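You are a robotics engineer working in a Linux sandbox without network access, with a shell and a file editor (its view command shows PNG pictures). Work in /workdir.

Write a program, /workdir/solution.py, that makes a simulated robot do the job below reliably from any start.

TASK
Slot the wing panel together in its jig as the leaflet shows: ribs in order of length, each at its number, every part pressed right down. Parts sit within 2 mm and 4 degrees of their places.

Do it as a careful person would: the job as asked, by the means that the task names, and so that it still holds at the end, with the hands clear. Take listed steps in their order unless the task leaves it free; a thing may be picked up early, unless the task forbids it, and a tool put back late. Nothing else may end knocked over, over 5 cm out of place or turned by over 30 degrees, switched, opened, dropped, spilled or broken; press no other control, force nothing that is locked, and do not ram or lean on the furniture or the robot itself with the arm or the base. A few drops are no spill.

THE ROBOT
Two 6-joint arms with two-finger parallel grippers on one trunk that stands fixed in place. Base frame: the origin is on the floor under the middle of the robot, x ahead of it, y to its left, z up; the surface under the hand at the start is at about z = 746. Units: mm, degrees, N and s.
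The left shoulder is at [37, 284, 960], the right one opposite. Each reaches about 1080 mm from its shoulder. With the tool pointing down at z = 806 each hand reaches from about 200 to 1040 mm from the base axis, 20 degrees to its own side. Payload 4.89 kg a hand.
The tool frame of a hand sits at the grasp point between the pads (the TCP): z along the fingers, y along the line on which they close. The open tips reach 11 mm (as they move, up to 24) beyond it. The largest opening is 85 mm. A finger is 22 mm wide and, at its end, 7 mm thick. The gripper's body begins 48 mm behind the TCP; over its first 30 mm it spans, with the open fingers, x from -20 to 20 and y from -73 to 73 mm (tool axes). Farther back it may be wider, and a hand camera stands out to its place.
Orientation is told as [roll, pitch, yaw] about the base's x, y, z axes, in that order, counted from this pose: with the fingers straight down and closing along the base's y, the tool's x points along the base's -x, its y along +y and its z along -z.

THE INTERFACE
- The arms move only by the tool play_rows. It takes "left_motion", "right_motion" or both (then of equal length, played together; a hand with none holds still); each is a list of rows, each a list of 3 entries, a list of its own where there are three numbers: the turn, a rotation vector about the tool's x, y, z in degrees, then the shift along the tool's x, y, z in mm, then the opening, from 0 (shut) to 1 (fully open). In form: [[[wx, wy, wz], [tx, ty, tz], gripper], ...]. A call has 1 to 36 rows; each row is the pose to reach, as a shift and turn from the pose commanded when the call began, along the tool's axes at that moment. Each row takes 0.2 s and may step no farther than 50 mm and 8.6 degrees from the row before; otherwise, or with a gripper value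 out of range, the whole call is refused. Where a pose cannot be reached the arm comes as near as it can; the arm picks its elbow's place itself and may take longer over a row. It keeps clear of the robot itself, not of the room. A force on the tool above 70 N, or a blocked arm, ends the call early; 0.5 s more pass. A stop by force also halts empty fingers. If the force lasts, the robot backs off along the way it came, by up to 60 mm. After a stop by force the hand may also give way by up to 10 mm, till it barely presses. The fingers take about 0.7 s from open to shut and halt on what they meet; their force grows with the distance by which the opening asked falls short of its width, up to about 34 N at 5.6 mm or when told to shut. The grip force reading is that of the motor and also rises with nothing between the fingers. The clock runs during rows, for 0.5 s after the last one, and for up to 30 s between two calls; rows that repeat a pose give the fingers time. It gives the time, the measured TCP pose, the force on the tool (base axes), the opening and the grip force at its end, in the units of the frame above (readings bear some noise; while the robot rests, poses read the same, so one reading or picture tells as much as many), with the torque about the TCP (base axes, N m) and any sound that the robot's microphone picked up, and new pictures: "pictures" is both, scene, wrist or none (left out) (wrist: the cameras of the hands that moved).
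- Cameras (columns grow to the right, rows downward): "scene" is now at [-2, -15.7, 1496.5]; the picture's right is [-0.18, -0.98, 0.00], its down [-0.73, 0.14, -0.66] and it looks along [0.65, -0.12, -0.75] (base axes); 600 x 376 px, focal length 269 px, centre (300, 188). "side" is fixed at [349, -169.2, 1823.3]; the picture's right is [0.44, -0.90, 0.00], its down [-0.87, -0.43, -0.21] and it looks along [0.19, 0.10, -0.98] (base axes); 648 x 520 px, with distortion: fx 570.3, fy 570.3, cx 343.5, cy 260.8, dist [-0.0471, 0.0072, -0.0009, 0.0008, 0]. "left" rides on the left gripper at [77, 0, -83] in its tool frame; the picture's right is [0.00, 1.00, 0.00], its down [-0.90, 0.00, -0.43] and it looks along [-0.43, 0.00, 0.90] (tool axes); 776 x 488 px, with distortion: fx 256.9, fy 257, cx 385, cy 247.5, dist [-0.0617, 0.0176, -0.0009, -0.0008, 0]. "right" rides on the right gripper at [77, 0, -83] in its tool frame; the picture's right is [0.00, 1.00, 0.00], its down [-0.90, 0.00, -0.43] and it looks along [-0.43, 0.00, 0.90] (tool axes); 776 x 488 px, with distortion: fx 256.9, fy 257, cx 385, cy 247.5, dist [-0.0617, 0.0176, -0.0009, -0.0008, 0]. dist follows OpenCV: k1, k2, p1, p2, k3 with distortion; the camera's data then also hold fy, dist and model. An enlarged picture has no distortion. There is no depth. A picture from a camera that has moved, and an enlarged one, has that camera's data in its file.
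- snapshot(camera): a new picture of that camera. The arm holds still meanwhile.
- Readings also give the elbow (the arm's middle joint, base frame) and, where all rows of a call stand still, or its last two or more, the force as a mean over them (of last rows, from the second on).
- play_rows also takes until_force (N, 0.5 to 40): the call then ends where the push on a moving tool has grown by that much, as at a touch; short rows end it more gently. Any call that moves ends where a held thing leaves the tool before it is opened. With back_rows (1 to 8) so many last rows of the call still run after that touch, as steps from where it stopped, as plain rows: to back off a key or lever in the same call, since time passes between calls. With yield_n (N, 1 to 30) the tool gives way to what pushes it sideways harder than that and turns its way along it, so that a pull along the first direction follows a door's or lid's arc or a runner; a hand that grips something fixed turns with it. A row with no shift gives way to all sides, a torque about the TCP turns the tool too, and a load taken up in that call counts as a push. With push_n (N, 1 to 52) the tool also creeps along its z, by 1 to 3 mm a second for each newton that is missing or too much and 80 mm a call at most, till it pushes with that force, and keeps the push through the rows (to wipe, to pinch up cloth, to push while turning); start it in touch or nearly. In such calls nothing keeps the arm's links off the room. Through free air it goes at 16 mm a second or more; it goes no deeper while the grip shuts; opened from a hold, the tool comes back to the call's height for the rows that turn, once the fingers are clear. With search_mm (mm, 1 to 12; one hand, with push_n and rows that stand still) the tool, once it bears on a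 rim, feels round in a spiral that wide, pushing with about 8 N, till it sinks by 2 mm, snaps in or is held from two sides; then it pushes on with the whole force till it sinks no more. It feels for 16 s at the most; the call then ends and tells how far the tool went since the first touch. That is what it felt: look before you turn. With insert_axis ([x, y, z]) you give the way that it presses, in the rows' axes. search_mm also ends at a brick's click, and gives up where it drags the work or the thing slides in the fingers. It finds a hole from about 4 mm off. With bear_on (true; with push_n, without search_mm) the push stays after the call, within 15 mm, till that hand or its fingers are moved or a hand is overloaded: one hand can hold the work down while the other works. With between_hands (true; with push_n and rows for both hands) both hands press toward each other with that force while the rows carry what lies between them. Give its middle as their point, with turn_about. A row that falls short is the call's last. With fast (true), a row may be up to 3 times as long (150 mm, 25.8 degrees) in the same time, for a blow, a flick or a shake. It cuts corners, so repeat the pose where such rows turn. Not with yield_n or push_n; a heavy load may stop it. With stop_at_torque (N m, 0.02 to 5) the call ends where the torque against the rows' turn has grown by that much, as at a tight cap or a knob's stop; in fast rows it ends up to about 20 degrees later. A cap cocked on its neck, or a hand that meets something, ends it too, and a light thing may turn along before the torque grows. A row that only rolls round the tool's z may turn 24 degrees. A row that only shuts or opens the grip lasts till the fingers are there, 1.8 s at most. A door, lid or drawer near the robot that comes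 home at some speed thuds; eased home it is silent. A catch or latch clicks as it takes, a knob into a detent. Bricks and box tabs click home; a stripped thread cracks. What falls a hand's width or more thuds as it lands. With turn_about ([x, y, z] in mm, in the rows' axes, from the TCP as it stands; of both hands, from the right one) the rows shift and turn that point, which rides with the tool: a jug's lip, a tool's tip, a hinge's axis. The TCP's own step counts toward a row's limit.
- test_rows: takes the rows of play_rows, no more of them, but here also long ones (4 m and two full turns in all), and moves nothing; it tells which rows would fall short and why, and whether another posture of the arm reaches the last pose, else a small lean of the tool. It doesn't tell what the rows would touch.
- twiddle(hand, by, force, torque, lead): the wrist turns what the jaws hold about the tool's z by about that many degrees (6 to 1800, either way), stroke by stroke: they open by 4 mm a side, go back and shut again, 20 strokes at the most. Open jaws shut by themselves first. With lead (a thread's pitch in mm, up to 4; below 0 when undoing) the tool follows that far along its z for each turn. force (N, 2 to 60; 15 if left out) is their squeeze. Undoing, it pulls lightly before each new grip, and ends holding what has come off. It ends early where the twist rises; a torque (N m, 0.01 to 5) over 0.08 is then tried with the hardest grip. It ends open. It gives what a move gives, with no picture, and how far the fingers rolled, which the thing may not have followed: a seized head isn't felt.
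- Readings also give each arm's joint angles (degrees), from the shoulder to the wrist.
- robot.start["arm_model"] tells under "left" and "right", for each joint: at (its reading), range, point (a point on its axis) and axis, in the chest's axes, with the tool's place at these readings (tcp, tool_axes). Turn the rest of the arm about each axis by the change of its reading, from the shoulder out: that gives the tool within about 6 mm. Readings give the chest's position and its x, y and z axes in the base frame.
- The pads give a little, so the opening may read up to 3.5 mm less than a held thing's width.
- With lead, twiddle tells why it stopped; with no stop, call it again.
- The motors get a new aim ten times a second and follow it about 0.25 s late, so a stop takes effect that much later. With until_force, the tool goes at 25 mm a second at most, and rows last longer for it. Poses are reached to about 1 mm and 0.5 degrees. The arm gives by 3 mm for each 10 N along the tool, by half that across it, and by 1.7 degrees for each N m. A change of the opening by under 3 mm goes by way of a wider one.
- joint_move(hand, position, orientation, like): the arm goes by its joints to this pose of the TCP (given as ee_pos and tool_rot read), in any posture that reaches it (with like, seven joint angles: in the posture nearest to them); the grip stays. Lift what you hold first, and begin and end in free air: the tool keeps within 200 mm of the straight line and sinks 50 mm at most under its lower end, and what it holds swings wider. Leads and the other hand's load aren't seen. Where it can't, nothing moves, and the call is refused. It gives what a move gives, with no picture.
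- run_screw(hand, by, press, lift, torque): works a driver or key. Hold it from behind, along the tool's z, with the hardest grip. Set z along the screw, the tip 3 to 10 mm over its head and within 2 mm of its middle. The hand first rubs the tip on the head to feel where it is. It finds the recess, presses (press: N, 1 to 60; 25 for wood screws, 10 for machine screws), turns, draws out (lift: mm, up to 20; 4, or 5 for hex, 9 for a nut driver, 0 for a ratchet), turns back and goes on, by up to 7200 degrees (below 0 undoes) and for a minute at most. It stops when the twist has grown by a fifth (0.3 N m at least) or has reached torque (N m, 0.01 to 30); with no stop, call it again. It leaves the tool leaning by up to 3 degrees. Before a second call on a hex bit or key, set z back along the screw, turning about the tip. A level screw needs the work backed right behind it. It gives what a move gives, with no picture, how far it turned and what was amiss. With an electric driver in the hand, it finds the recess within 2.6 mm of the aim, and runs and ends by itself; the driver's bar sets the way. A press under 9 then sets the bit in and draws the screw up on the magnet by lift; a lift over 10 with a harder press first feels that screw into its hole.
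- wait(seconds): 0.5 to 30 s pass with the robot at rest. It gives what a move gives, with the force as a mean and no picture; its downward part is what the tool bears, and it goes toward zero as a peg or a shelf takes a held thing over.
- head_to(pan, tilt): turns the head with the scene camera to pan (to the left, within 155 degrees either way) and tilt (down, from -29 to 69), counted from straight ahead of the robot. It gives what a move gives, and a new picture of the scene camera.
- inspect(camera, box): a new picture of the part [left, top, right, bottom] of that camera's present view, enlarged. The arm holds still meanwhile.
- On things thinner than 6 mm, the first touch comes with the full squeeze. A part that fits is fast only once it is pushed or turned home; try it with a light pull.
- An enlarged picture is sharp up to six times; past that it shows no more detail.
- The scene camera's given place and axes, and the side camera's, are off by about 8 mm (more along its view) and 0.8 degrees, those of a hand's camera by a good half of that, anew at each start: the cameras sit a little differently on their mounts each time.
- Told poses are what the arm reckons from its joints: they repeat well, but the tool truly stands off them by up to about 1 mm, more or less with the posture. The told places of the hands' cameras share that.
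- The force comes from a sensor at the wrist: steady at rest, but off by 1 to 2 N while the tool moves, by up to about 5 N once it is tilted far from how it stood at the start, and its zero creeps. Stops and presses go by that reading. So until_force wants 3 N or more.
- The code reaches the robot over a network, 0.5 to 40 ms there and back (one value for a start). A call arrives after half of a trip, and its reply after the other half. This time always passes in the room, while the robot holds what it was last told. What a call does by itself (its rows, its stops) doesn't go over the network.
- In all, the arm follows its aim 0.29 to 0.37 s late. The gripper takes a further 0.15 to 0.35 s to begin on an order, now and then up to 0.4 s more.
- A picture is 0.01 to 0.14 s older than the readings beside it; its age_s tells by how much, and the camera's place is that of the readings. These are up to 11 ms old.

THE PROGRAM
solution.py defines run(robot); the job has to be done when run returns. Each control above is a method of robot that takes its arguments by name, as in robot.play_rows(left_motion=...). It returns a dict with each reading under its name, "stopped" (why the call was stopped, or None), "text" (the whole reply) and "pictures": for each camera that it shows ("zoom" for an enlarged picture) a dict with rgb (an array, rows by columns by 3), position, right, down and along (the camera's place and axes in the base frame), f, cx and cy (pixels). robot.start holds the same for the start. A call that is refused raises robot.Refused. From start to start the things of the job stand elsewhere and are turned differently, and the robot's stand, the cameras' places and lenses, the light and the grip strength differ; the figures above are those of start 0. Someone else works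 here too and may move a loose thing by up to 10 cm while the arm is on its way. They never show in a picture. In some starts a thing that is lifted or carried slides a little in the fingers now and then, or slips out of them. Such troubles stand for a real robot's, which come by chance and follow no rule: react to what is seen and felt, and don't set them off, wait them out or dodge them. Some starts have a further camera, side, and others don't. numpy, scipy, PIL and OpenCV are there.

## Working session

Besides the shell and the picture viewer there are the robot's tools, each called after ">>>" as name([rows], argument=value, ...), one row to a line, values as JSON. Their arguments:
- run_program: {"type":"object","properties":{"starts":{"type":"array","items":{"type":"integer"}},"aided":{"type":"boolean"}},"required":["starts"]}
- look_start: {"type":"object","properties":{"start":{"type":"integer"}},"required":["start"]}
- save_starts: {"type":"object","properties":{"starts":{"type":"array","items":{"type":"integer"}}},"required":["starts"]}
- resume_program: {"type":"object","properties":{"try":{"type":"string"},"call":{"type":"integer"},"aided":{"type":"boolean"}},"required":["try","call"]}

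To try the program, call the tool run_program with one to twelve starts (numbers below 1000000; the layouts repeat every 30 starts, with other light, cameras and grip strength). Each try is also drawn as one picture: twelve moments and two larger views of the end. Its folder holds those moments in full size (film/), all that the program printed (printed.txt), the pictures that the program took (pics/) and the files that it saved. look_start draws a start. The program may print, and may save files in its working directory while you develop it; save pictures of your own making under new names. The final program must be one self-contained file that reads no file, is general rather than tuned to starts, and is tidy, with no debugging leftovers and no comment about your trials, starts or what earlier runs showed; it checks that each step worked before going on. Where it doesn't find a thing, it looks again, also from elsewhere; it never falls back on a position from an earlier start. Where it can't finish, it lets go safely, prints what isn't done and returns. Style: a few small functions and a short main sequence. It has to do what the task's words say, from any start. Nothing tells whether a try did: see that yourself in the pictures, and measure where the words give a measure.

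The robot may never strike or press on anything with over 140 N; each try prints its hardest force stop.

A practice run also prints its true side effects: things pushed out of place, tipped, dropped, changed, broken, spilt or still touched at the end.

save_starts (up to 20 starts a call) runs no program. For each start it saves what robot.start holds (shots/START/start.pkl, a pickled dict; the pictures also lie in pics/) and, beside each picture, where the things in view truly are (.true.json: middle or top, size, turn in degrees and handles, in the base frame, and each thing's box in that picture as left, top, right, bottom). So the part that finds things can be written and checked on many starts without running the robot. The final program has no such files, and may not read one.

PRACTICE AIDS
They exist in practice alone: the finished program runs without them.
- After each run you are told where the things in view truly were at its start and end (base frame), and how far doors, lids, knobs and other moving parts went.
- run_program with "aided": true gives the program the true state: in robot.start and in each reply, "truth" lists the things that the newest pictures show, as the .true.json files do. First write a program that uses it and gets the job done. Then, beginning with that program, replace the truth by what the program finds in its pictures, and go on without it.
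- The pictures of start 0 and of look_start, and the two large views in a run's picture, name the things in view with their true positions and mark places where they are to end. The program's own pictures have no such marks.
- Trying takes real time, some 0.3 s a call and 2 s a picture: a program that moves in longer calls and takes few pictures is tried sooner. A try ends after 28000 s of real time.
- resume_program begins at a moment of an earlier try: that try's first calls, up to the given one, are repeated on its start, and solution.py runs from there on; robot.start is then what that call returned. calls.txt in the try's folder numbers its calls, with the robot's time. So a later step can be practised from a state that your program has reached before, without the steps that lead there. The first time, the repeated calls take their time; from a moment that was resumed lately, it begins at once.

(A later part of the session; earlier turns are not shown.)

```bash
cd /workdir && cat src/c_*.py src/d_*.py src/e_*.py
```

```text
# ---------------------------------------------------------------- pictures and the jig

class View:
    """A picture with its camera's pose."""

    def __init__(self, picture):
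        self.told = np.eye(4)
        axes = np.transpose([picture["right"], picture["down"], picture["along"]])
        self.told[:3, :3] = Rotation.from_matrix(axes).as_matrix()
        self.told[:3, 3] = picture["position"]
        self.pose = self.told
        self.focal = np.array([picture["f"], picture.get("fy", picture["f"])])
        self.centre = np.array([picture["cx"], picture["cy"]]) - .5
        self.dist = picture.get("dist", np.zeros(5))
        self.image = np.log(picture["rgb"].astype(np.float32) + 12)
        self.blinds = []

    @property
    def eye(self):
        return self.pose[:3, 3]

    def pixels(self, points):
        local = carry(inv(self.pose), points)
        depth = np.maximum(local[..., 2], 1e-3)
        x, y = local[..., 0] / depth, local[..., 1] / depth
        k1, k2, p1, p2 = self.dist[:4]
        r2 = np.minimum(x * x + y * y, 5)
        radial = 1 + k1 * r2 + k2 * r2 * r2
        bent = np.stack([x * radial + 2 * p1 * x * y + p2 * (r2 + 2 * x * x),
                         y * radial + 2 * p2 * x * y + p1 * (r2 + 2 * y * y)], -1)
        return np.clip(bent * self.focal + self.centre, -9e3, 9e3)

    def read(self, pixels):
        """Log colours at these pixels; NaN outside the picture."""
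        grid = pixels.astype(np.float32).reshape(len(pixels), -1, 2)
        values = cv2.remap(self.image, grid, None, cv2.INTER_LINEAR, borderValue=(np.nan,) * 3)
        return values.reshape(*pixels.shape[:-1], 3)

    def colours(self, points):
        return self.read(self.pixels(points))


def peak(values, index):
    """The offset of a sampled peak from its index."""
    before, at, after = values[index - 1:index + 2]
    return (after - before) / (2 * (2 * at - before - after) + 1e-9)


def spot_board(view, z):
    """The score and rough pose of the white board with its two fences, near the height z."""
    cell, centre = 5.0, np.array([88, 0, 0])
    xs, ys = np.arange(150, 1250, cell), np.arange(-900, 900, cell)
    blue = view.colours(plane(xs, ys, z))[..., 2]
    blue = np.nan_to_num(blue, nan=np.nanmedian(blue))
    span = np.arange(-48, 49) * cell
    best = (0, None)
    for yaw in np.arange(-40, 41, 2):
        x, y, _ = np.moveaxis(carry(flat(yaw=-yaw), plane(span, span, 0)) + centre, -1, 0)
        board = over_board(x, y)
        fence = (abs(abs(y) - 171) < 6) & (x > -20) & (x < np.where(y > 0, 205, 122))
        rim = (abs(x - 88) < 152) & (abs(y) < 207)
        wanted = np.where(board & ~fence, 1 / (board & ~fence).sum(), 0)
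        wanted -= np.where(rim & (wanted == 0), 1 / (rim & (wanted == 0)).sum(), 0)
        score = cv2.matchTemplate(blue, wanted.astype(np.float32), cv2.TM_CCORR)
        row, col = np.unravel_index(score.argmax(), score.shape)
        if score[row, col] > best[0]:
            best = score[row, col], flat(xs[row + 48], ys[col + 48], z, yaw) @ flat(*-centre)
    return best


def plan_rays(view, reach):
    """Finds the printed double lines near where they should be: their numbers and rays."""
    across = np.arange(-reach - 11, reach + 11.1, .25)
    shifts = np.arange(-reach, reach + .1, .25)
    middle, normal = np.insert(PLAN[:, :2], 2, 0, 1), np.insert(PLAN[:, 2:4], 2, 0, 1)
    grid = (middle[:, None, None] + normal[:, None, None] * across[:, None, None]
            + np.cross(normal, [0, 0, 1])[:, None, None] * np.arange(-2, 3)[:, None])
    grey = view.colours(grid).mean((2, 3))
    lines = np.maximum(gaussian_filter1d(grey, 2.4, order=2) * 16, 0)
    paper = gaussian_filter1d(grey, 4)
    numbers, found = [], []
    for i, gap in enumerate(PLAN[:, 4]):
        pair = np.sqrt(np.interp(shifts - gap / 2, across, lines[i]) * np.interp(shifts + gap / 2, across, lines[i]))
        k = pair.argmax()
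        around = paper[i, abs(across - shifts[k]) < gap / 2 + 2]
        if 0 < k < len(shifts) - 1 and pair[k] > .015 and around.min() > 4.2 and np.ptp(around) < .35:
            numbers.append(i)
            found.append(middle[i] + normal[i] * (shifts[k] + peak(pair, k) / 4))
    return np.array(numbers, int), carry(inv(view.pose), np.reshape(found, (-1, 3)))


def plan_misses(camera, numbers, rays):
    rays = rays @ camera[:3, :3].T
    hits = camera[:2, 3] - rays[:, :2] * (camera[2, 3] / rays[:, 2:])
    return ((hits - PLAN[numbers, :2]) * PLAN[numbers, 2:4]).sum(1)


def fit_plan(views, jig, mount):
    """Fits the jig's pose and the camera's error on its mount to the plan in these views."""
    def poses(v):
        return jig @ flat(*v[:4]), frame(v[4:7], v[7:])

    def misses(v):
        board, error = poses(v)
        return np.concatenate([plan_misses(inv(board) @ view.told @ error, *found)
                               for view, found in zip(views, seen)])

    values = np.r_[0, 0, 0, 0, mount[:3, 3], turn_of(mount)]
    for reach in (13, 9, 4, 2, 1.5):
        for view in views:
            view.pose = inv(poses(values)[0]) @ view.told @ poses(values)[1]
        seen = [plan_rays(view, reach) for view in views]
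        values = least_squares(lambda v: np.r_[misses(v), v[4:7] * .02, v[7:] * .2, v[:4] * .002], values,
                               loss="cauchy", f_scale=reach / 8).x
    return *poses(values), np.sum(abs(misses(values)) < .4) / len(views) / len(PLAN)


# ---------------------------------------------------------------- fitting parts to pictures

def seen_edges(part, pose, view, others):
    """Which of the part's edge points this view should show."""
    points = carry(pose, part.points)
    towards = unit(view.eye - points) @ pose[:3, :3]
    facing = np.maximum(*((towards * normals).sum(1) for normals in part.normals)) > .03
    pixels = view.pixels(points)
    shown = facing & (pixels > 3).all(1) & (pixels < np.array(view.image.shape[1::-1]) - 4).all(1)
    for solid, where in [(part, pose), *view.blinds, *others]:
        if shown.any():
            shown[shown] = ~solid.hides(where, points[shown], view.eye)
    return shown


def edge_profiles(part, pose, view, shown, offsets, blur):
    """Edge strength across each shown point, and how a step of the part moves the point."""
    points = part.points[shown]
    pixels = view.pixels(carry(pose, points))
    along = unit(view.pixels(carry(pose, points + part.tangents[shown] * .1)) - pixels)
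    across = along[:, ::-1] * [1, -1]
    scale = view.focal[0] / np.maximum(carry(inv(view.pose) @ pose, points)[:, 2:], 20)
    grid = pixels[:, None, None] + scale[:, None, None] * (
        across[:, None, None] * offsets[:, None, None] + along[:, None, None] * np.linspace(-.8, .8, 5)[:, None])
    sigma = max(blur, .7 / np.median(scale)) / (offsets[1] - offsets[0])
    slope = gaussian_filter1d(view.read(grid).mean(2), sigma, axis=1, order=1) * sigma * 2.5
    step = np.nan_to_num(norm(slope, axis=2))
    moves = [((view.pixels(carry(pose @ frame(d[:3], d[3:]), points)) - pixels) * across).sum(1) / scale[:, 0] * 100
             for d in np.eye(6) / 100]
    return step / (step + .25), np.transpose(moves)


def fit_part(part, pose, views, play, others=(), fine=.12):
    """Moves the part, within play (shift and turn in its own axes), onto the views' edges.

    Returns the pose and the share of its long edges and of its short edges that were found.
    """
    play, moved = np.array(play, float), np.zeros(6)
    lever = np.array([1, 1, 1, .3, part.length / 115, part.length / 115])
    reach = (play * lever).max()
    while True:
        blur = max(reach / 14, fine)
        offsets = np.linspace(-2.5 * reach - 3, 2.5 * reach + 3, 161)
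        masks = [seen_edges(part, pose, view, others) for view in views]
        if sum(mask.sum() for mask in masks) < 12:
            return pose, 0.0, 0.0
        found = [edge_profiles(part, pose, view, mask, offsets, blur) for view, mask in zip(views, masks) if mask.any()]
        strength, moves = (np.concatenate(column) for column in zip(*found))

        def support(steps):
            index = np.clip((steps @ moves.T - offsets[0]) / (offsets[1] - offsets[0]), 0, 159.99)
            whole, rows = index.astype(int), np.arange(len(moves))
            return strength[rows, whole] * (1 - index + whole) + strength[rows, whole + 1] * (index - whole)

        best, span = np.zeros(6), np.minimum(play, reach / lever)
        for a, b in [(1, 5), (2, 4), (0, 2), (0, 4), (1, 3), (1, 2), (1, 5), (0, 1)]:
            if span[a] or span[b]:
                steps = np.tile(best, (441, 1))
                steps[:, [a, b]] += np.mgrid[-10:11, -10:11].reshape(2, -1).T / 10 * span[[a, b]]
                strain = ((steps + moved) / (play + 1e-6)) ** 2
                best = steps[(support(steps).sum(1) - .3 * (strain + strain ** 4).sum(1)).argmax()]
        pose, moved = pose @ frame(best[:3], best[3:]), moved + best
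        if reach < .4:
            break
        reach /= 2.6
    at = support(best)
    beside = np.minimum(*(np.array([np.interp(o + side, offsets, row) for o, row in zip(moves @ best, strength)])
                          for side in (-1.6, 1.6)))
    hit = (at > .2) & (at > 1.5 * beside)
    points, tangents = (np.concatenate([rows[mask] for mask in masks]) for rows in (part.points, part.tangents))
    long = abs(tangents[:, 0]) > .8
    tips = [hit[tip].mean() for tip in ~long & (abs(points[:, 0] - part.ends[:, None]) < 2.5) if tip.sum() > 1]
    short = hit[~long].sum() / max((~long).sum(), 2)
    return pose, hit[long].sum() / max(long.sum(), 8), (short + min(tips, default=short)) / 2


def fit_any_way(part, pose, views, play, others):
    """Fits the part in each of the attitudes in which it looks much the same, and returns the best fit."""
    fits = [fit_part(part, pose @ turn, views, play, others) for turn in part.likenesses]
    fit_any_way.all = [round(float(f[1] + f[2] / 2), 2) for f in fits]  #DBG
    return max(fits, key=lambda fit: fit[1] + fit[2] / 2 + .06 * (fit is fits[0]))
# ---------------------------------------------------------------- the hands

CAMERA = frame((77, 0, -83)) @ np.array([[0, -.9023, -.4311, 0], [1, 0, 0, 0], [0, -.4311, .9023, 0], [0, 0, 0, 1]])
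FINGER = Solid([(-12, -24), (12, -24), (12, 1), (-12, 1)], 9)
KNUCKLE = Solid([(-20, -100), (20, -100), (20, -24), (-20, -24)], 44)
PALM = Solid([(-38, -120), (38, -120), (38, -46), (-38, -46)], 80)
STILL = [np.eye(4)] * 2
CRUISE = 95.0


class Hand:
    """One arm, with its camera, moved and read in the jig's frame."""

    def __init__(self, robot, side, jig):
        self.robot, self.side, self.jig = robot, side, jig
        self.sign = 1 if side == "left" else -1
        self.base = np.add(robot.start["chest position"], robot.start["arm_model"][side]["point"][0])
        self.mount, self.gap, self.white = np.eye(4), 85.0, None
        self.other = self.part = self.hold = None
        self.note(robot.start)

    def note(self, reply):
        roll, pitch, yaw = reply[f"{self.side}_tool_rot"]
        self.told = tool(*reply[f"{self.side}_ee_pos"], yaw, pitch, roll)
        self.opening = reply[f"{self.side}_opening"]

    @property
    def pose(self):
        return inv(self.jig) @ self.told

    @property
    def load(self):
        """The pose of the part in the fingers."""
        return self.pose @ self.hold

    @property
    def ready(self):
        """Whether the part is held upright and at a spot that lets it go into the jig."""
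        return abs(roll_of(DOWN @ self.hold)) < 12 and abs(self.part.spots - inv(self.hold)[0, 3]).min() < 7

    def clear(self, pose):
        """The hand's pose that has the held part at this pose, but raised clear of the bench."""
        return flat(z=max(0, 45 - carry(pose, self.part.corners)[:, 2].min())) @ pose @ inv(self.hold)

    def distance(self, pose):
        """How far the arm has to stretch for this pose."""
        return norm((self.jig @ pose)[:2, 3] - self.base[:2])

    def play(self, poses, **options):
        """Runs through these poses, given in the tool's present frame."""
        rows = [[turn_of(pose).tolist(), pose[:3, 3].tolist(), self.gap / 85] for pose in poses]
        reply = self.robot.play_rows(**{f"{self.side}_motion": rows}, **options)
        self.note(reply)
        self.other.note(reply)
        if self.part and (self.opening < 1.5 or "left the tool" in str(reply["stopped"])):
            print('DROP at', self.load[:3, 3], 'from', self.part.pose[:3, 3], 'opening', self.opening)  #DBG
            lost, self.part = self.part, None
            lost.lose(self.load)
            self.grip(20)
            raise Trouble(f"the {lost.name} slipped out of the fingers")
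        return reply

    def move(self, *targets, gap=None, stride=40, roughly=False, **options):
        """Goes straight from pose to pose; unless that may be rough or it feels its way, it has to arrive."""
        self.gap = self.gap if gap is None else gap
        path, last = [], self.pose
        for target in targets:
            swing = yaw_of(target @ DOWN) - yaw_of(last @ DOWN)
            lean = turn_of(inv(flat(yaw=swing) @ last) @ target)
            shift = target[:3, 3] - last[:3, 3]
            count = int(max(norm(shift) / stride, (abs(swing) + norm(lean)) / 8)) + 1
            for share in np.arange(1, count + 1) / count:
                path.append(flat(yaw=swing * share) @ last @ frame(turn=lean * share))
                path[-1][:3, 3] = last[:3, 3] + shift * share
            last = target
        path.append(last)
        while path:
            count = len(path) if len(path) <= 30 else 25
            reply = self.play([inv(self.pose) @ pose for pose in path[:count]], **(options if count == len(path) else {}))
            if not (roughly or "until_force" in options or near(self.pose, path[count - 1], 8, 5)):
                raise Trouble(f"the {self.side} arm did not get where it was sent")
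            path = path[count:]
        return reply

    def travel(self, *targets, **options):
        """Rises clear of everything on the bench, then goes from pose to pose."""
        return self.move(raised(self.pose, CRUISE), *targets, **options)

    def settle(self, target):
        """Goes to a pose in free air and takes out what is left of the error."""
        for _ in range(3):
            self.move(target, stride=15)
            if norm((self.pose - target)[:2, 3]) < .4 and near(self.pose, target, 1, .25):
                return

    def nudge(self, shift, rows=1, **options):
        """Shifts the commanded pose, along the jig's axes."""
        shift = np.array(shift, float) @ self.pose[:3, :3]
        return self.play([frame(shift * (k + 1) / rows) for k in range(rows)], **options)

    def grip(self, gap):
        self.gap = gap
        self.play(STILL)

    def release(self):
        """Opens a little and draws straight back."""
        self.part = None
        self.grip(self.opening + 7)
        self.play([frame((0, 0, -step)) for step in (8, 22, 40)])

    def fingers(self):
        """Solids that stand for the gripper, with their poses."""
        reach = TIP - 13 * (self.opening / 85) ** 2.5
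        sides = [(solid, self.pose @ frame((0, side * (self.opening / 2 + out), z)))
                 for solid, out, z in ((FINGER, 4, reach), (FINGER, 4, reach - 14), (KNUCKLE, 19, reach - 10))
                 for side in (-1, 1)]
        return [*sides, (PALM, self.pose)]

    def adopt(self, picture):
        view = View(picture)
        view.pose = inv(self.jig) @ view.told @ self.mount
        view.blinds, view.white = self.fingers() + self.other.fingers(), self.white
        return view

    def look(self, *targets, **options):
        """Moves and takes a picture."""
        reply = self.move(*targets, targets[-1], pictures="wrist", **options)
        return self.adopt(reply["pictures"][self.side])

    def zoom(self, points):
        """An enlarged picture that holds these points."""
        local = carry(inv(self.pose @ CAMERA @ self.mount), points)
        slopes = local[:, :2] / np.maximum(local[:, 2:], 10)
        r2 = np.minimum((slopes ** 2).sum(1, keepdims=True), 3)
        pixels = slopes * (1 - .06 * r2 + .018 * r2 ** 2) * self.focal + self.centre
        half = np.clip(np.ptp(pixels, axis=0) / 2 + 18, (66, 42), (380, 240))
        middle = np.clip((pixels.min(0) + pixels.max(0)) / 2, half, self.size - half - 1)
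        return self.enlarge(np.r_[middle - half, middle + half].astype(int).tolist())

    def enlarge(self, box):
        return self.adopt(self.robot.inspect(camera=self.side, box=box)["pictures"]["zoom"])

    def calibrate(self):
        """Finds the jig and the camera's true place by looking at the plan from several sides."""
        self.make_room(flat())
        first = self.look(tool(90, 50 * self.sign, 190), roughly=True)
        self.focal, self.centre, self.size = first.focal, first.centre, np.array(first.image.shape[1::-1])
        first.pose = first.told
        score, jig = spot_board(first, self.jig[2, 3])
        if score < .45:
            raise Trouble("the jig is not under the hand")
        self.jig = jig
        turns = [(0, -20, 0), (100, 0, 18), (0, 15, 0), (-100, 0, -18)]
        views = [self.look(tool(45, 50 * self.sign, 110, *turn), roughly=True) for turn in turns]
        jig, mount, share = fit_plan([first, *views], *fit_plan([first], jig, self.mount)[:2])
        print(self.side, 'cal', jig[:3, 3], round(yaw_of(jig), 2), mount[:3, 3], turn_of(mount), round(share, 2))  #DBG
        if share < .45:
            raise Trouble("the plan on the jig was not recognised")
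        self.jig, self.mount = jig, mount
        self.white = np.nanmedian(first.colours(plane(np.arange(0, 200, 5), np.arange(-150, 150, 5), 0)), (0, 1))

    def rest(self):
        """Rises and goes aside."""
        aside = inv(self.jig) @ tool(450, 520 * self.sign, self.jig[2, 3] + 240)
        if not near(self.pose, aside, 20, 8):
            self.travel(aside, roughly=True)

    def make_room(self, pose):
        """Sends the other hand aside unless it is well to its own side of this pose."""
        if (pose - self.other.pose)[1, 3] * self.sign < 230:
            self.other.rest()
```

```bash
cd /workdir && cat src/f_*.py src/h_*.py
```

```text
# ---------------------------------------------------------------- finding the parts

CORNER = np.array([-260, -620, TABLE - 3])
CELL = np.array([1.25, 1.25, 2.5])
CELLS = np.array([544, 992, 28])
RANDOM = np.random.default_rng(0)


def likeness(picture, colour):
    """How much each pixel (log colour, white at 0) is of this colour, from 0 to 1."""
    red, green, blue = np.moveaxis(picture, 2, 0)
    if colour == "wood":
        yellow = green - blue - abs(red - green) / 2 + np.clip(green + .6, 0, .3) / 6
        return np.clip(np.minimum(yellow - .09, .8 - yellow) / .1, 0, 1)
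    tint = abs(red - green) + np.maximum(green - blue, 0) - np.maximum(-green - 1.2, 0) / 4
    return np.clip(np.minimum((-green - .4) / .3, (.17 - tint) / .08), 0, 1)


def footprint(points, margin):
    """A mask, over the bench's cells, of the outline of these points."""
    mask = np.zeros(CELLS[:2], np.uint8)
    cv2.fillConvexPoly(mask, cv2.convexHull(((points - CORNER) / CELL)[:, 1::-1].round().astype(np.int32)), 1)
    return cv2.dilate(mask, np.ones((2 * margin + 1,) * 2)) > 0


def hull(views, colour, known):
    """How well the views agree that each cell over the bench has this colour, beyond what known parts explain."""
    xs, ys, zs = (start + step * np.arange(count) for start, step, count in zip(CORNER, CELL, CELLS))
    total, count = np.zeros((2, len(zs), len(xs), len(ys)), np.float32)
    for view in views:
        like = likeness(cv2.GaussianBlur(view.colours(plane(xs, ys, 0)), (3, 3), .6) - view.white, colour)
        for part, pose in known:
            rays = carry(pose, part.corners) - view.eye
            explained = footprint(view.eye - rays * view.eye[2] / rays[:, 2:], 1)
            like[explained] = np.minimum(like[explained], .55)
        beside = np.where(over_board(xs[:, None], ys), np.nan, like)
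        row, col, _ = (view.eye - CORNER) / CELL
        for k, scale in list(enumerate(1 - zs / view.eye[2]))[1:]:
            shrink = np.array([[scale, 0, col * (1 - scale)], [0, scale, row * (1 - scale)]])
            layer = cv2.warpAffine(beside if scale > 1 else like, shrink, like.shape[::-1], borderValue=np.nan)
            total[k] += np.nan_to_num(layer)
            count[k] += np.isfinite(layer)
    cells = np.moveaxis(total / (count + .3), 0, 2) ** 2
    for part, pose in known:
        erase(cells, part, pose)
    return cells


def erase(cells, part, pose):
    """Takes the cells of a found part, and those under it, out of the hull."""
    corners = carry(pose, part.corners)
    cells[footprint(corners, 2), :int((corners[:, 2].max() - CORNER[2]) / CELL[2]) + 2] = 0


def poses_of(states):
    """Poses for rows of x, y, z, roll, pitch and yaw."""
    poses = np.tile(np.eye(4), (len(states), 1, 1))
    poses[:, :3, :3] = Rotation.from_euler("xyz", states[:, 3:], degrees=True).as_matrix()
    poses[:, :3, 3] = states[:, :3]
    return poses


def filling(part, cells, poses):
    """How well the part fills the hull, to both its ends and no further, in each of these poses."""
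    def read(points):
        index = ((poses[:, :3, :3] @ points.T + poses[:, :3, 3:] - CORNER[:, None]) / CELL[:, None] + .5).astype(int)
        return cells[tuple(np.clip(index, 0, CELLS[:, None] - 1).transpose(1, 0, 2))]

    inside, outside = read(part.inside), read(part.outside)
    sideways = 1.15 - (poses[:, 2, :3] @ part.outward.T) ** 2
    ends = (inside[:, -2:] - outside[:, -2:]).mean(1)
    return inside[:, :-2].mean(1) - np.average(outside[:, :-2], 1, sideways) + .4 * ends


def seeds(part, cells, fallen):
    """Random states that lay the part along a streak of the hull, standing or fallen any way."""
    count = 60000 if fallen else 20000
    plan = cells.max(2)
    dx, dy = np.gradient(plan)
    heading = np.arctan2(*(cv2.GaussianBlur(a, (0, 0), 6) for a in (2 * dx * dy, dx * dx - dy * dy))) * 90 / np.pi
    rows, cols = RANDOM.choice(np.argwhere(plan >= min(.4, plan.max())), count).T
    states = np.zeros((count, 6))
    states[:, 5] = heading[rows, cols] + RANDOM.choice([-90, 90], count) + RANDOM.normal(0, 1 + 3 * fallen, count)
    if fallen:
        states[:, 3] = RANDOM.choice([0, 90, 180, -90], count) + RANDOM.uniform(-45, 45, count) * RANDOM.integers(0, 2, count)
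        states[:, 4] = RANDOM.normal(0, 1000 / part.length, count) * RANDOM.integers(0, 2, count)
    inside = RANDOM.choice(part.inside, count)
    states[:, :3] = CORNER + CELL * np.c_[rows, cols, (cells[rows, cols] + RANDOM.random((count, CELLS[2])) * .1).argmax(1)]
    states[:, :3] -= (poses_of(states)[:, :3, :3] @ inside[..., None])[..., 0]
    if not fallen:
        states[:, 2] = RANDOM.choice([0, TABLE], count)
    return states


def guesses(part, cells, fallen):
    """The few different poses in which the part fills the hull best."""
    states = seeds(part, cells, fallen)
    lever = 115 / part.length
    scale = np.array([3, .5, fallen * .7, fallen * 4, fallen * lever, lever])
    for spread, keep in ((4, 600), (3, 300), (2, 200), (1.5, 120), (1, 80), (.6, 60)):
        order = np.argsort(-filling(part, cells, poses_of(states)))
        kinds = np.floor((states[order] + (0, 0, 6, 45, 0, 45)) / (14, 7, 12, 90, 999, 90))
        states = states[order[np.sort(np.unique(kinds, axis=0, return_index=True)[1])[:keep * (1 + 2 * fallen)]]]
        steps = RANDOM.normal(0, spread, (len(states), 24, 6)) * scale * RANDOM.integers(0, 2, (len(states), 24, 6))
        steps[:, 0] = 0
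        steps[..., :3] = steps[..., :3] @ Rotation.from_euler("z", -states[:, 5:], degrees=True).as_matrix()
        states = (states[:, None] + steps).reshape(-1, 6)
    poses = poses_of(states)
    found, scores = [], filling(part, cells, poses)
    while len(found) < 5 + 4 * fallen and scores.max() > .3:
        found.append(poses[scores.argmax()])
        apart = abs(states - states[scores.argmax()])
        apart[:, 3:] = abs((apart[:, 3:] + 180) % 360 - 180)
        scores[(norm(apart[:, :2], axis=1) < 12) & (apart[:, 2:] < (6, 30, 6, 30)).all(1)] = 0
    return found


def candidates(part, cells, views, others, fallen):
    """Guesses for the part, each fitted to the views' edges, with its merit."""
    lever = 200 / part.length
    plays = [(5, 6, 6, 15, 1.5 * lever, 1.5 * lever), (2, 2, 2, 8, lever, lever)] if fallen else [(5, 2, 0, 0, 0, lever)]
    for guess in guesses(part, cells, fallen):
        pose = guess
        for play in plays:
            pose, sides, ends = fit_part(part, pose, views, play, others, fine=.4)
        upside_down = part.width < 5 and abs(roll_of(pose)) > 125
        far = part.last is not None and norm((pose - part.last)[:2, 3]) > 220
        yield filling(part, cells, guess[None])[0] + sides + ends / 2 - .1 * fallen - .4 * upside_down - .3 * far, part, pose


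def find_parts(parts, views):
    """Gives each part without a pose the best one that the views show, if any is good enough."""
    for attitudes, needed in (([False], 1.75), ([False, True], 1.25)):
        lost = [part for part in parts if part.pose is None]
        hulls = {colour: hull(views, colour, around(None, parts)) for colour in {part.colour for part in lost}}
        found = [candidate for part in lost for fallen in attitudes
                 for candidate in candidates(part, hulls[part.colour], views, around(part, parts), fallen)]
        for merit, part, pose in sorted(found, key=lambda candidate: -candidate[0]):
            if part.pose is None and merit > needed and filling(part, hulls[part.colour], pose[None])[0] > .15:
                part.pose = pose
                part.merit = merit  #DBG
                erase(hulls[part.colour], part, pose)


def follow(part, views, others):
    """Checks a known part against new views: it may be where it was, a little off, or gone."""
    lever = 200 / part.length
    pose, sides, ends = fit_part(part, part.pose, views, (4, 2, 2, 8, lever, lever), others, fine=.4)
    note(part.name + ' check', [], pose, part.pose, sides, ends)  #DBG
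    shown, moved = sides + ends / 2 > .6, abs(carry(pose - part.pose, part.corners)).max() > 4
    return None if not shown else pose if moved else part.pose


# ---------------------------------------------------------------- the job

ATTEMPTS = 30
SHIFTS = [(0, 0, 0), (-60, 40, -40), (-20, -40, -30)]


def set_up(robot):
    """Finds the jig, turning the head if need be, and returns both hands, calibrated on it."""
    score, jig = spot_board(View(robot.start["pictures"]["scene"]), BENCH)
    for pan in (0, -30, 30):
        if score < .45:
            score, jig = spot_board(View(robot.head_to(pan=pan, tilt=50)["pictures"]["scene"]), BENCH)
    if score < .45:
        raise Trouble("the jig is not to be seen")
    left, right = Hand(robot, "left", jig), Hand(robot, "right", jig)
    left.other, right.other = right, left
    return left, right


def look_around(hands, shift):
    """Pictures from over the bench, each taken by the nearer hand."""
    views = []
    for y in (0, -150, -300, -450, 150, 300, 450):
        post = flat(*shift) @ tool(110 if y % 300 else 20, y, 320)
        hand = min(hands, key=lambda hand: hand.distance(post))
        hand.make_room(post)
        hand.travel(post, post, gap=85, roughly=True)
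        views.append(hand.enlarge([130, 0, 646, 324]))
    return views


def look_closer(hands, part, others):
    """Checks from nearby a part that seems to be in its place."""
    watcher = min(hands, key=lambda hand: hand.distance(station(part, hand)))
    watcher.other.rest()
    watcher.travel(station(part, watcher), gap=85, roughly=True)
    verify(watcher, part, others)


def to_do(parts):
    """The parts that are neither done nor locked in by a later one."""
    return [part for number, part in enumerate(parts)
            if not part.done and not any(later.done and later.long != part.long for later in parts[number:])]


def survey(hands, parts, shifts):
    """Checks the known parts and finds all others, looking from elsewhere too if one is missing."""
    views = []
    for shift in shifts:
        views += look_around(hands, shift)
        for part in parts:
            pose = None if part.pose is None else follow(part, views, around(part, parts))
            if part.done and pose is not part.pose:
                look_closer(hands, part, around(part, parts))
            if part in to_do(parts) and pose is not part.pose:
                part.pose, part.last = pose, part.pose
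        lost = [p for p in parts if p.pose is None]  #DBG
        find_parts(parts, views)
        report(views, lost, hands)  #DBG
        if all(part.pose is not None for part in parts):
            return


def assemble(hands, parts):
    """Fits the parts in their order, after moving the later ones off the jig."""
    for part in to_do(parts):
        if part.pose is None:
            raise Trouble(f"the {part.name} is not to be seen")
        if part.seated(part.pose, 2):
            look_closer(hands, part, around(part, parts))
        if part.done:
            continue
        for loose, pose in around(part, to_do(parts)):
            x, y, _ = carry(pose, loose.points).T
            if ((abs(x - 85) < 105) & (abs(y) < 170)).any():
                park(take(hands, loose, around(loose, parts)), around(loose, parts))
        fit(take(hands, part, around(part, parts)), around(part, parts))


def let_go(hands, parts):
    """Puts down whatever is still held."""
    for hand in hands:
        if hand.part:
            park(hand, around(hand.part, parts))


def run(robot):
    robot = LOG[0] = Logger(robot)  #DBG
    parts, hands = kit(), ()
    for attempt in range(ATTEMPTS):
        try:
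            hands = hands or set_up(robot)
            let_go(hands, parts)
            for hand in reversed(hands):
                if hand.white is None:
                    hand.calibrate()
            survey(hands, parts, np.roll(SHIFTS, -attempt, 0)[:2])
            if not to_do(parts):
                break
            assemble(hands, parts)
        except (Trouble, robot.Refused) as trouble:
            print(trouble)
            if robot.trouble(parts): break  #DBG
    with suppress(Trouble, robot.Refused):
        let_go(hands, parts)
    for hand in hands:
        with suppress(Trouble, robot.Refused):
            hand.rest()
    missing = [part.name for part in parts if not part.done]
    print("Not in place: " + ", ".join(missing) if missing else "The wing panel is together.")
    dump()  #DBG
```

```bash
cd /workdir && cat src/g_*.py
```

```text
# ---------------------------------------------------------------- picking a part up

STRETCH = 870.0
LEAN = 62.0


def twist(pose):
    """How far a hand in this pose is turned from straight ahead."""
    return abs(yaw_of(pose @ DOWN))


class Grip:
    """A way to take a part that lies as in this pose from above; pose is the hand's in the part's frame."""

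    def __init__(self, part, lying, spot, aside=0.0, depth=99.0):
        roll = roll_of(lying)
        standing, edges = abs(roll) < LEAN, part.points[abs(part.points[:, 0] - spot) < 12]
        section = carry(rolled(roll), np.concatenate([edges * (1, 1, k / 10) for k in range(1, 11)]))
        top = section[:, 2].max()
        tips = max(top - depth, part.grip[1] * np.cos(np.radians(roll))) if standing else section[:, 2].min() - 1.5
        across = section[section[:, 2] > tips - 1, 1]
        self.seats = standing and spot in part.spots
        self.width, self.depth = np.ptp(across), top - tips
        self.slack = max(1.5, self.depth - 6) if standing else 3.5
        turn = 180 * (abs(yaw_of(lying)) > (90 if part.long else 130))
        self.pose = rolled(-roll) @ flat(spot, across.min() + self.width / 2 + aside, tips + TIP, turn) @ DOWN

    def clashes(self, pose, points):
        """Whether the fingers or knuckles would meet any of these points, with the part at this pose."""
        x, y, z = carry(inv(pose @ self.pose), points).T
        beside, over = abs(y) - self.width / 2, TIP - z
        return ((abs(x) < 13) & (beside < 12) & (over > 0) | (abs(x) < 21) & (beside < 45) & (over > 36)).any()


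def grips(part, others):
    """The ways to take the part where it is, best first: for each spot the deepest that clears the others."""
    points = obstacles(others)
    spots = sorted(np.arange(part.ends[0] + 6, part.ends[1] - 2, 13), key=lambda x: abs(x - part.grip[0] - 65))
    if abs(roll_of(part.pose)) < LEAN:
        spots = [*part.spots, *spots]
    for spot in spots:
        tried = (Grip(part, part.pose, spot, aside, depth) for depth in (99, 10, 6) for aside in (0, 2.5, -2.5))
        yield from islice((grip for grip in tried if not grip.clashes(part.pose, points)), 1)


def confirm(part, pose, sides, ends):
    """The fitted pose of a part, provided that the pictures bore it out."""
    if sides < .6 or ends < .55:
        part.lose(part.pose)
        raise Trouble(f"the {part.name} is no longer where it was")
    return pose


def approach(hand, part, others):
    """Goes over the part for a closer look; one that has moved before may lie any way and is seen from both sides."""
    hand.make_room(part.pose)
    above = part.pose @ Grip(part, part.pose, part.grip[0]).pose @ frame((10, 0, -160) if part.long else (-30, 0, -75))
    views, lever = [], 300 / part.length
    for side in [0] if part.last is None else [-55, 55]:
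        hand.travel(*[above @ frame((0, side, 0))] * 2, gap=85, roughly=True)
        views.append(hand.zoom(carry(part.pose, part.points)))
    if part.last is None:
        found = fit_part(part, part.pose, views, (6, 6, 0, 0, 0, 2), others)
    else:
        found = fit_any_way(part, part.pose, views, (6, 6, 6, 15, lever, lever), others)
        found = fit_part(part, found[0], views, (2, 2, 2, 10, lever, lever), others)
        print('   ways', fit_any_way.all)  #DBG
    note(part.name + ' look', views, found[0], part.pose, *found[1:])  #DBG
    part.pose = confirm(part, *found)


def reach_down(hand, part, grip, others):
    """Lowers the open fingers beside the part; if something is in their way, goes back up."""
    goal = part.pose @ grip.pose
    over = goal @ frame((0, 0, -grip.depth - 5))
    view, across = hand.look(over, gap=grip.width + 8), abs(part.pose[:3, :3].T @ over[:3, 1])
    pose, sides, _ = fit_part(part, part.pose, [view], np.r_[2 * across, 0, 0, 0], others)
    note(part.name + ' look', [view], pose, part.pose, sides, 1)  #DBG
    confirm(part, pose, sides, 1)
    hand.move(goal, stride=5, until_force=8 if grip.seats else 4)
    short = (inv(hand.pose) @ goal)[2, 3]
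    note(part.name + ' reach', [], hand.pose, goal, grip.slack, grip.width, grip.pose[0, 3])  #DBG
    if short > grip.slack:
        hand.move(over, stride=15)
    return short <= grip.slack


def close_on(hand, part, pose, grip):
    """Shuts the fingers on the part, which rights itself between them if it only leans."""
    hand.grip(0)
    hold = inv(hand.pose) @ pose
    lean = roll_of(DOWN @ hold)
    if abs(lean) < LEAN + 10 and abs(hand.opening - part.width) < 2:
        hold = hold @ rolled(-lean)
        hold[1, 3] = 0
    elif abs(lean) < 8 or not 2.5 < hand.opening < grip.width + 3:
        hand.release()
        part.lose(pose)
        raise Trouble(f"the {part.name} was not between the fingers")
    hand.part, hand.hold = part, hold


def free_run(start, way, points):
    """How far the shut fingers can go this way from this pose, up to 170 mm."""
    offsets = points - start[:3, 3]
    ahead, beside = offsets @ way, offsets @ np.cross(way, (0, 0, 1))
    return ahead[(ahead > 0) & (abs(beside) < 8.5) & (offsets[:, 2] > -TIP - 1)].min(initial=186) - 16


def shove(hand, part, others):
    """Pushes a part by its far end with the shut fingers, out towards the free bench in front."""
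    far = int(part.pose[0, 0] > 0)
    way = unit(part.pose[:3, 0] * (1, 1, 0)) * (1 - 2 * far)
    end = carry(part.pose, part.points[abs(part.points[:, 0] - part.ends[far]) < 2.5])
    behind = tool(*(end.mean(0) - 14 * way)[:2], end[:, 2].min() + TIP + 1, yaw_of(part.pose) + 180 * (1 - far), -8)
    starts = [behind @ frame((0, aside, 0)) for aside in (0, 2, -2, 4, -4, 6, -6, 8, -8)]
    points = obstacles(others)
    start = max(starts, key=lambda start: free_run(start, way, points) // 20)
    part.lose(part.pose)
    hand.move(flat(z=70) @ start, flat(z=12) @ start, gap=0)
    hand.move(start, stride=4, until_force=3)
    hand.nudge((0, 0, .7))
    note(part.name + ' drag', [], hand.pose, start, free_run(hand.pose, way, points))  #DBG
    hand.nudge(way * max(1, free_run(hand.pose, way, points)), 30, until_force=3)
    note(part.name + ' drag', [], hand.pose, start)  #DBG
    hand.nudge((0, 0, 30) - 6 * way, 2)


def pick(hand, part, others):
    """Takes the part from above and lifts it."""
    approach(hand, part, others)
    for grip in islice(grips(part, others), 4):
        if reach_down(hand, part, grip, others):
            close_on(hand, part, part.pose, grip)
            hand.move(flat(z=12) @ hand.pose, hand.clear(hand.load), stride=20)
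            return
    shove(hand, part, others)
    raise Trouble(f"there was no room to take the {part.name}")


def handiest(hands, part):
    """The hand for this part: it has to reach, and a lying part's top has to point to the other hand."""
    lying = abs(roll_of(part.pose)) > LEAN
    left = Grip(part, part.pose, 0).pose[2, 1] < 0 if lying else not part.long
    needed = [part.pose] if lying else [part.pose, part.place]
    return min(hands, key=lambda hand: max(STRETCH, *map(hand.distance, needed)) + (left != (hand.sign > 0)))


def check_passable(giver):
    """Makes sure that the part lies in the fingers with its top to the other hand and room to take it."""
    roll, spot = abs(roll_of(DOWN @ giver.hold)), inv(giver.hold)[0, 3]
    if roll < LEAN or abs(spot - giver.part.grip[0]) < 32 or (roll < 135 and giver.hold[1, 2] * giver.sign > 0):
        raise Trouble(f"the {giver.part.name} has to be taken anew")


def hand_over(giver, others):
    """Passes a part that is held on its side to the other hand, which takes it by its top."""
    part, taker = giver.part, giver.other
    check_passable(giver)
    taker.rest()
    giver.move(raised(giver.pose, 150), tool(-70, 0, 150), tool(-70, 15 * giver.sign, 150, roll=-45 * giver.sign))
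    along = giver.load @ flat(part.grip[0], 0, part.height / 2)
    taker.travel(tool(*along[:3, 3], roll=45 * giver.sign) @ frame((-15, 0, -90)), gap=part.width + 20)
    measure_hold(giver, others, (6, 3, 3, 20, 8, 8))
    check_passable(giver)
    lying = rolled(-45 * giver.sign) @ giver.load
    grip = Grip(part, lying @ rolled(np.round(roll_of(lying) / 90) * 90 - roll_of(lying)), part.grip[0])
    goal = giver.load @ grip.pose
    taker.move(goal @ frame((0, 0, -grip.depth - 8)), gap=grip.width + 16)
    taker.move(goal, stride=5, until_force=4)
    note(part.name + ' handover', [], taker.pose, goal)  #DBG
    close_on(taker, part, giver.load, grip)
    giver.release()
    giver.rest()
    taker.move(tool(*taker.pose[:3, 3]))
    return taker


def take(hands, part, others):
    """Gets the part into a hand, upright if it can, and returns that hand."""
    hand = handiest(hands, part)
    hand.make_room(part.place)
    pick(hand, part, others)
    return hand if hand.ready else hand_over(hand, others)


# ---------------------------------------------------------------- putting a part down

def bring(hand, poses, height):
    """Carries the held part to this height over the handiest of these poses, which it returns."""
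    goal = min(poses, key=lambda pose: twist(pose @ inv(hand.hold)))
    hand.make_room(goal)
    LOG[0].arm(hand)  #DBG
    way = [hand.clear(flat(min(0, 50 - pose[0, 3])) @ pose) for pose in (hand.load, goal)]
    hand.move(*way, hand.clear(goal), flat(z=height) @ goal @ inv(hand.hold))
    return goal


def park(hand, others):
    """Puts the held part on the free bench in front of the jig, as it is held."""
    part, points = hand.part, obstacles(others)
    lying = rolled(roll_of(DOWN @ hand.hold))
    x = max((-100, -140, -180), key=lambda x: np.maximum(abs(points[:, 0] - x), abs(points[:, 1]) - 180).min(initial=35))
    z = TABLE - carry(lying, part.corners)[:, 2].min()
    bring(hand, [flat(x, 0, z, yaw) @ lying for yaw in (90, -90)], 12)
    hand.nudge((0, 0, -16), 8, until_force=4)
    part.pose = part.last = flat(*hand.load[:2, 3], z, yaw_of(hand.load)) @ lying
    hand.release()


def station(part, watcher):
    """Where the free hand watches a part go in."""
    (x, y), side = part.place[:2, 3], watcher.sign
    return tool(x - 140, 55 * side, 185, -8 * side, -26) if part.long else tool(x + 20, y + 170 * side, 130, -90 * side, -25)


def anchored(view, part, others):
    """Corrects a picture of a rib by the seated spars that it shows."""
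    shifts = []
    for spar, pose in others[:0 if part.long else 2]:
        found, share, _ = fit_part(spar, pose, [view], (0, 2, 0, 0, 0, 0), [pair for pair in others if pair[0] is not spar])
        if share > .7:
            shifts.append((found - pose)[:3, 3])
    if shifts:
        view.pose = frame(-np.mean(shifts, 0)) @ view.pose
    return view


def measure_hold(hand, others, play=(8, .8, 6, .5, 5, .4)):
    """Sees with both cameras how the part sits in the fingers."""
    part = hand.part
    views = [hand.other.zoom(carry(hand.load, part.points)), hand.zoom(carry(hand.pose, [[0, 0, 15], [90, 0, 15]]))]
    views = [anchored(view, part, others + [(part, hand.load)]) if hand.ready else view for view in views]
    pose, sides, ends = fit_any_way(part, hand.load, views, play, others)
    note(part.name + ' held', views, pose, hand.load, sides, ends)  #DBG
    if part.long: print('   ways', fit_any_way.all)  #DBG
    if min(sides, ends) < .5:
        raise Trouble(f"the {part.name} was not recognised in the fingers")
    hand.hold = inv(hand.pose) @ pose


def seat(hand, place, others):
    """Lowers the held part into its slots, feeling for them, and presses it down."""
    part = hand.part
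    for _ in range(4):
        hand.settle(flat(z=part.lift) @ place @ inv(hand.hold))
        for _ in range(2):
            hand.nudge((0, 0, place[2, 3] - hand.load[2, 3] - 2), 8, until_force=4)
            note(part.name + ' down', [], hand.load, place)  #DBG
            if hand.load[2, 3] < place[2, 3] + 1.5:
                break
            hand.play(STILL, push_n=8, search_mm=2)
            note(part.name + ' search', [], hand.load, place)  #DBG
            if hand.load[2, 3] < place[2, 3] + 1.5:
                break
        if hand.load[2, 3] < place[2, 3] + 1.5:
            for _ in range(3 * part.long):
                slide = (inv(hand.load) @ place)[0, 3]
                if abs(slide) > .5:
                    hand.nudge(slide * place[:3, 0], 2)
            hand.play(STILL * 2, push_n=15)
            note(part.name + ' press', [], hand.load, place)  #DBG
            return
        hand.move(flat(z=place[2, 3] + part.lift - hand.load[2, 3]) @ hand.pose, stride=8)
        measure_hold(hand, others)
    raise Trouble(f"the {part.name} does not go into its slots")


def verify(watcher, part, others):
    """Sees from nearby whether the part is right down in its place, and only then counts it as done."""
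    view = anchored(watcher.zoom(carry(part.place, part.points)), part, others + [(part, part.place)])
    pose, sides, ends = fit_part(part, part.place, [view], (3, .5, 6, .5, 2, .4), others)
    note(part.name + ' after', [view], pose, part.place, sides, ends)  #DBG
    part.done = sides > .55 and ends > .45 and part.seated(pose)
    if part.done:
        part.pose = pose


def fit(hand, others):
    """Seats the held part and checks it with the other hand's camera."""
    part, watcher = hand.part, hand.other
    place = None
    for _ in range(3):
        if not hand.ready or hand.distance(part.place) > STRETCH + 50 or min(twist(p @ inv(hand.hold)) for p in part.places) > 130:
            raise Trouble(f"the {part.name} has to be taken anew")
        if place is not None and near(hand.load, place, 99, 90):
            break
        place = bring(hand, part.places, part.lift)
        watcher.travel(station(part, watcher), gap=85, roughly=True)
        measure_hold(hand, others)
    seat(hand, place, others)
    part.pose = hand.load
    hand.release()
    verify(watcher, part, others)
    if not part.done:
        raise Trouble(f"the {part.name} is not down in its place")
```

```bash
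cd /workdir && cat dev/dbg.py dev/drops.py dev/resume.py dev/build.sh dev/ed.py dev/sum.py dev/show.py; ls runs
```

```text
# ---- development helpers
import pickle, time
np.set_printoptions(precision=2, suppress=True, linewidth=170)
def draw(view, items, others=()):
    im = np.clip(np.exp(view.image) - 12, 0, 255).astype(np.uint8)
    im = cv2.resize(im, None, fx=2, fy=2, interpolation=cv2.INTER_CUBIC)
    for part, pose in items:
        m = seen_edges(part, pose, view, others)
        for u in view.pixels(carry(pose, part.points[m])):
            cv2.circle(im, tuple(int(round(a)) for a in (u * 2 + .5) * 4), 5, (0, 80, 255), -1, cv2.LINE_AA, 2)
    return im[..., ::-1]
def p6(T): return np.r_[T[:3, 3], turn_of(T)]
class Logger:
    def __init__(s, robot):
        s.r = robot; s.start = robot.start; s.Refused = robot.Refused; s.truth = list(robot.start.get('truth', [])); s.seen = []; s.n = 0; s.times = []; s.last = robot.start
    armed = None; fails = (None, 0)
    def arm(s, hand):
        if DROPS.get(hand.part.name): s.armed = DROPS[hand.part.name].pop(0)
    def trouble(s, parts):
        key = sum(p.done for p in parts); s.fails = (key, s.fails[1] + 1 if s.fails[0] == key else 1)
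        print('TROUBLE', s.n, 'real %.0f' % (time.time() - T0))
        s.state(parts)
        return s.fails[1] > PATIENCE
    def state(s, parts):
        VIEWS.append(dict(tag='state', views=[], n=s.n, parts={p.name: (p.pose, p.done, p.last) for p in parts}))
    def __getattr__(s, name):
        def call(**kw):
            cut = None
            if name == 'play_rows' and s.armed is not None:
                key = [k for k in kw if k.endswith('_motion')][0]; rows = kw[key]; cut = int(s.armed * (len(rows) - 1)); s.armed = None
                kw[key] = [[a, b, g if i < cut else .35] for i, (a, b, g) in enumerate(rows)][:cut + 4]
            t0 = time.time(); r = getattr(s.r, name)(**kw); s.n += 1
            if cut is not None: r['stopped'] = 'INDUCED: the held thing left the tool'
            s.times.append((name, time.time() - t0, r.get('t', 0), len(r.get('pictures') or ())))
            if r.get('truth'): s.truth = r['truth']
            if 't' in r: s.last = r
            if r.get('truth'): s.seen = s.seen[-200:] + r['truth']
            snd = [l[:160] for l in r['text'].split('\n') if name in ('play_rows', 'wait') and not l.startswith(('left', 'right', 'chest', 'head', 't:', 'stopped', 'pictures', 'truth')) and l.strip()]
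            snd = [l for l in snd if 'since the first touch' not in l]
            if (r.get("stopped") and "as was asked" not in r["stopped"] and 'it sank' not in r['stopped']) or snd: print('   [%d t=%s]' % (s.n, r.get('t')), str(r.get('stopped'))[:150], snd)
            return r
        return call
VIEWS = []
def keep(tag, views, **kw):
    out = []
    for v in views:
        d = dict(v.__dict__); d['image'] = cv2.imencode('.png', np.round(np.exp(v.image) - 12).astype(np.uint8))[1]
        d['blinds'] = [([FINGER, KNUCKLE, PALM].index(a), b) for a, b in v.blinds]
        out.append(d)
    VIEWS.append(dict(tag=tag, views=out, **kw))
DROPS = {}; PATIENCE = 3; T0 = time.time()
def dump():
    r = LOG[0]
    if r: print('real %.0f' % (time.time() - T0), 'in calls with/without pictures', [(sum(1 for t in r.times if bool(t[3]) == w), round(sum(t[1] for t in r.times if bool(t[3]) == w))) for w in (True, False)])
    print(' ' * 2600); dump2()
def dump2(): pickle.dump(VIEWS, open('views.pkl', 'wb'))
def load(run):
    L = pickle.load(open(run + '/views.pkl', 'rb'))
    for e in L:
        vs = []
        for d in e['views']:
            v = View.__new__(View); v.__dict__.update(d)
            v.image = np.log(cv2.imdecode(d['image'], 1).astype(np.float32) + 12)
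            v.blinds = [([FINGER, KNUCKLE, PALM][a], b) for a, b in d['blinds']]
            vs.append(v)
        e['views'] = vs
    return L
def true_parts(truth, J):
    out = {}
    for t in truth:
        n = t['name'].replace(' strip', '')
        if n == 'wing rib':
            L = max(t['size']); n = 'rib %d' % round((180 - L) / 9); T = flat(*t['centre'][:2], t['foot_top_z'][0], t['yaw'] + 90) @ flat(45.4 - L / 2)
        elif 'spar' in n or 'edge' in n:
            T = flat(*t['centre'][:2], t['foot_top_z'][0], t['yaw'] + 180)
        else: continue
        out[n] = (inv(J) @ T, t['tilt'], t['foot_top_z'])
    return out
LOG = [None]
def note(tag, views, pose=None, ref=None, *shares):
    r = LOG[0]
    if views: keep(tag, views, pose=pose, ref=ref, truth=list(r.truth) if r else None, n=r and r.n)
    print('%4d %5.0f %-22s' % (r.n if r else 0, r.last['t'] if r else 0, tag), p6(inv(ref) @ pose) if ref is not None else '', *['%.2f' % s for s in shares])
def report(views, lost, hands):
    VIEWS.append(dict(tag='hands', views=[], hands=[{k: getattr(h, k) for k in ('jig', 'mount', 'white', 'focal', 'centre', 'size', 'base')} for h in hands]))
    r = LOG[0]; T = true_parts(r.seen, hands[1].jig) if r else {}; r.seen = []
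    keep('survey', views, truth=T, n=r.n, jig=hands[1].jig, found={p.name: p.pose for p in lost})
    for p in lost:
        if p.pose is None: print('  LOST', p.name); continue
        odd = p.merit < 1.75 or abs(roll_of(p.pose)) > 2 or abs(p.pose[2, 0]) > .02 or len(lost) < 3
        if p.name in T:
            d = p6(inv(T[p.name][0]) @ p.pose); odd |= abs(d[:3]).max() > 2.5 or (abs(d[5]) > 2 and not p.symmetric)
        if odd: print('  FOUND', p.name, '%.2f' % p.merit, p.pose[:3, 3], Rotation.from_matrix(p.pose[:3, :3]).as_euler('xyz', degrees=True), T[p.name][0][:3, 3] if p.name in T else '', T[p.name][1:] if p.name in T else '')

DROPS = {'rib 2': [.6], 'rib 3': [.25], 'rib 4': [.7], 'rib 5': [.5], 'rib 6': [.35], 'rib 7': [.85], 'rib 8': [.55], 'rib 9': [.65], 'top spar': [.6]}
PATIENCE = 3
exec(open('/workdir/dev/lib.py').read()); exec(open('/workdir/dev/dbg.py').read())
import sys,base64
L=pickle.load(open('/workdir/runs/'+sys.argv[1]+'/views.pkl','rb')); N=int(sys.argv[2])
hands=[e for e in L if e['tag']=='hands'][0]['hands']; st=[e for e in L if e['tag']=='state' and e['n']<=N][-1]
print('state of call',st['n'],[n for n,v in st['parts'].items() if v[1]])
blob=base64.b64encode(pickle.dumps((hands,st['parts'],pickle.load(open('/workdir/shots/0/start.pkl','rb'))['arm_model']))).decode()
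open('/workdir/dev/res.py','w').write(f'''
import base64
_H,_P,_A=pickle.loads(base64.b64decode("{blob}")); _kit=kit
def kit():
    parts=_kit()
    for p in parts: p.pose,p.done,p.last=(*_P[p.name],None)[:3]
    return parts
def set_up(robot):
    robot.start=dict(robot.start,arm_model=_A); robot.start.setdefault("chest position",[0,0,960]); robot.n={N}
    hands=[Hand(robot,s,np.eye(4)) for s in ("left","right")]
    for h,o,d in zip(hands,hands[::-1],_H): h.other=o; h.__dict__.update(d); h.gap=min(85,h.opening)
    return hands
''')
#!/bin/bash
# build.sh [extra files]: concatenates src into solution.py (lib.py is the same, for offline use)
cd /workdir; cat src/[a-y]_*.py > dev/lib.py; cat dev/lib.py "$@" > solution.py
def sub(path, pairs):
    s=open(path).read()
    for a,b in pairs:
        if isinstance(a,tuple):
            i=s.index(a[0]); j=s.index(a[1],i) if a[1] else len(s); s=s[:i]+b+s[j:]
        else:
            assert a in s,(path,a); s=s.replace(a,b)
    open(path,'w').write(s)
import sys,re,numpy as np
for d in sys.argv[1:]:
    print('==',d); n={}
    for l in open(d+'/printed.txt'):
        l=l.rstrip()
        if not l.strip() or (l.startswith(('left cal','right cal')) and float(l.split()[-1])>.7): continue
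        m=re.match(r'\s*(\d+)\s+(\d+) (.*?) (look|held|down|search|press|after|blocked|reach|check|handover|drag)\s+\[(.*)\](.*)',l)
        if not m: print(l[:170]); continue
        k=m[4]; v=np.array(m[5].split(),float); sh=[float(a) for a in m[6].split()]
        n[k]=n.get(k,0)+1
        odd={'look':lambda:abs(v[:2]).max()>2.5 or sh[0]<.85,'held':lambda:abs(v[0])>2 or abs(v[2])>1.5 or abs(v[4])>.7 or min(sh)<.72,'down':lambda:v[2]>10.5,'search':lambda:v[2]>1.5,'press':lambda:False,
             'after':lambda:abs(v[:3]).max()>1.1 or min(sh)<.68,'blocked':lambda:True,'drag':lambda:True,'handover':lambda:True,'reach':lambda:v[2]<-1.5 or sh[0]==3.5,'check':lambda:abs(v[:3]).max()>1.8 or sh[0]+sh[1]/2<.75}[k]()
        if odd: print(l[:130])
    print(n)
import sys
exec(open('/workdir/dev/lib.py').read()); exec(open('/workdir/dev/dbg.py').read())
L=load('/workdir/runs/'+sys.argv[1]); K={p.name:p for p in kit()}
ims=[]
for pat in sys.argv[2:]:
    for i,e in enumerate(L):
        if e['tag']==pat or str(i)==pat:
            n=[k for k in K if e['tag'].startswith(k)]
            for v in e['views']:
                im=draw(v,[(K[n[0]],e['pose'])] if n and e.get('pose') is not None else [])
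                im=cv2.resize(im,(776,488),interpolation=cv2.INTER_AREA); cv2.putText(im,f"{i} {e['tag']}",(5,20),0,.7,(0,255,255),2); ims.append(im)
if len(ims)%2: ims.append(ims[0]*0)
cv2.imwrite('/workdir/pics/s.png',np.vstack([np.hstack(ims[i:i+2]) for i in range(0,len(ims),2)]))
003_start2
004_start27
005_start2
006_start2
007_start2
007_start7
008_start2
009_start2
010_start15
010_start2
011_start15
012_start15
013_start15
014_start15
015_start15
016_start16
017_start21
017_start26
017_start27
017_start3
018_start26
019_start25
019_start6
020_start0
020_start10
020_start19
020_start21
020_start22
020_start23
020_start27
020_start8
021_start0
022_start0
023_start1
023_start14
024_start14
025_start5
026_start5
```

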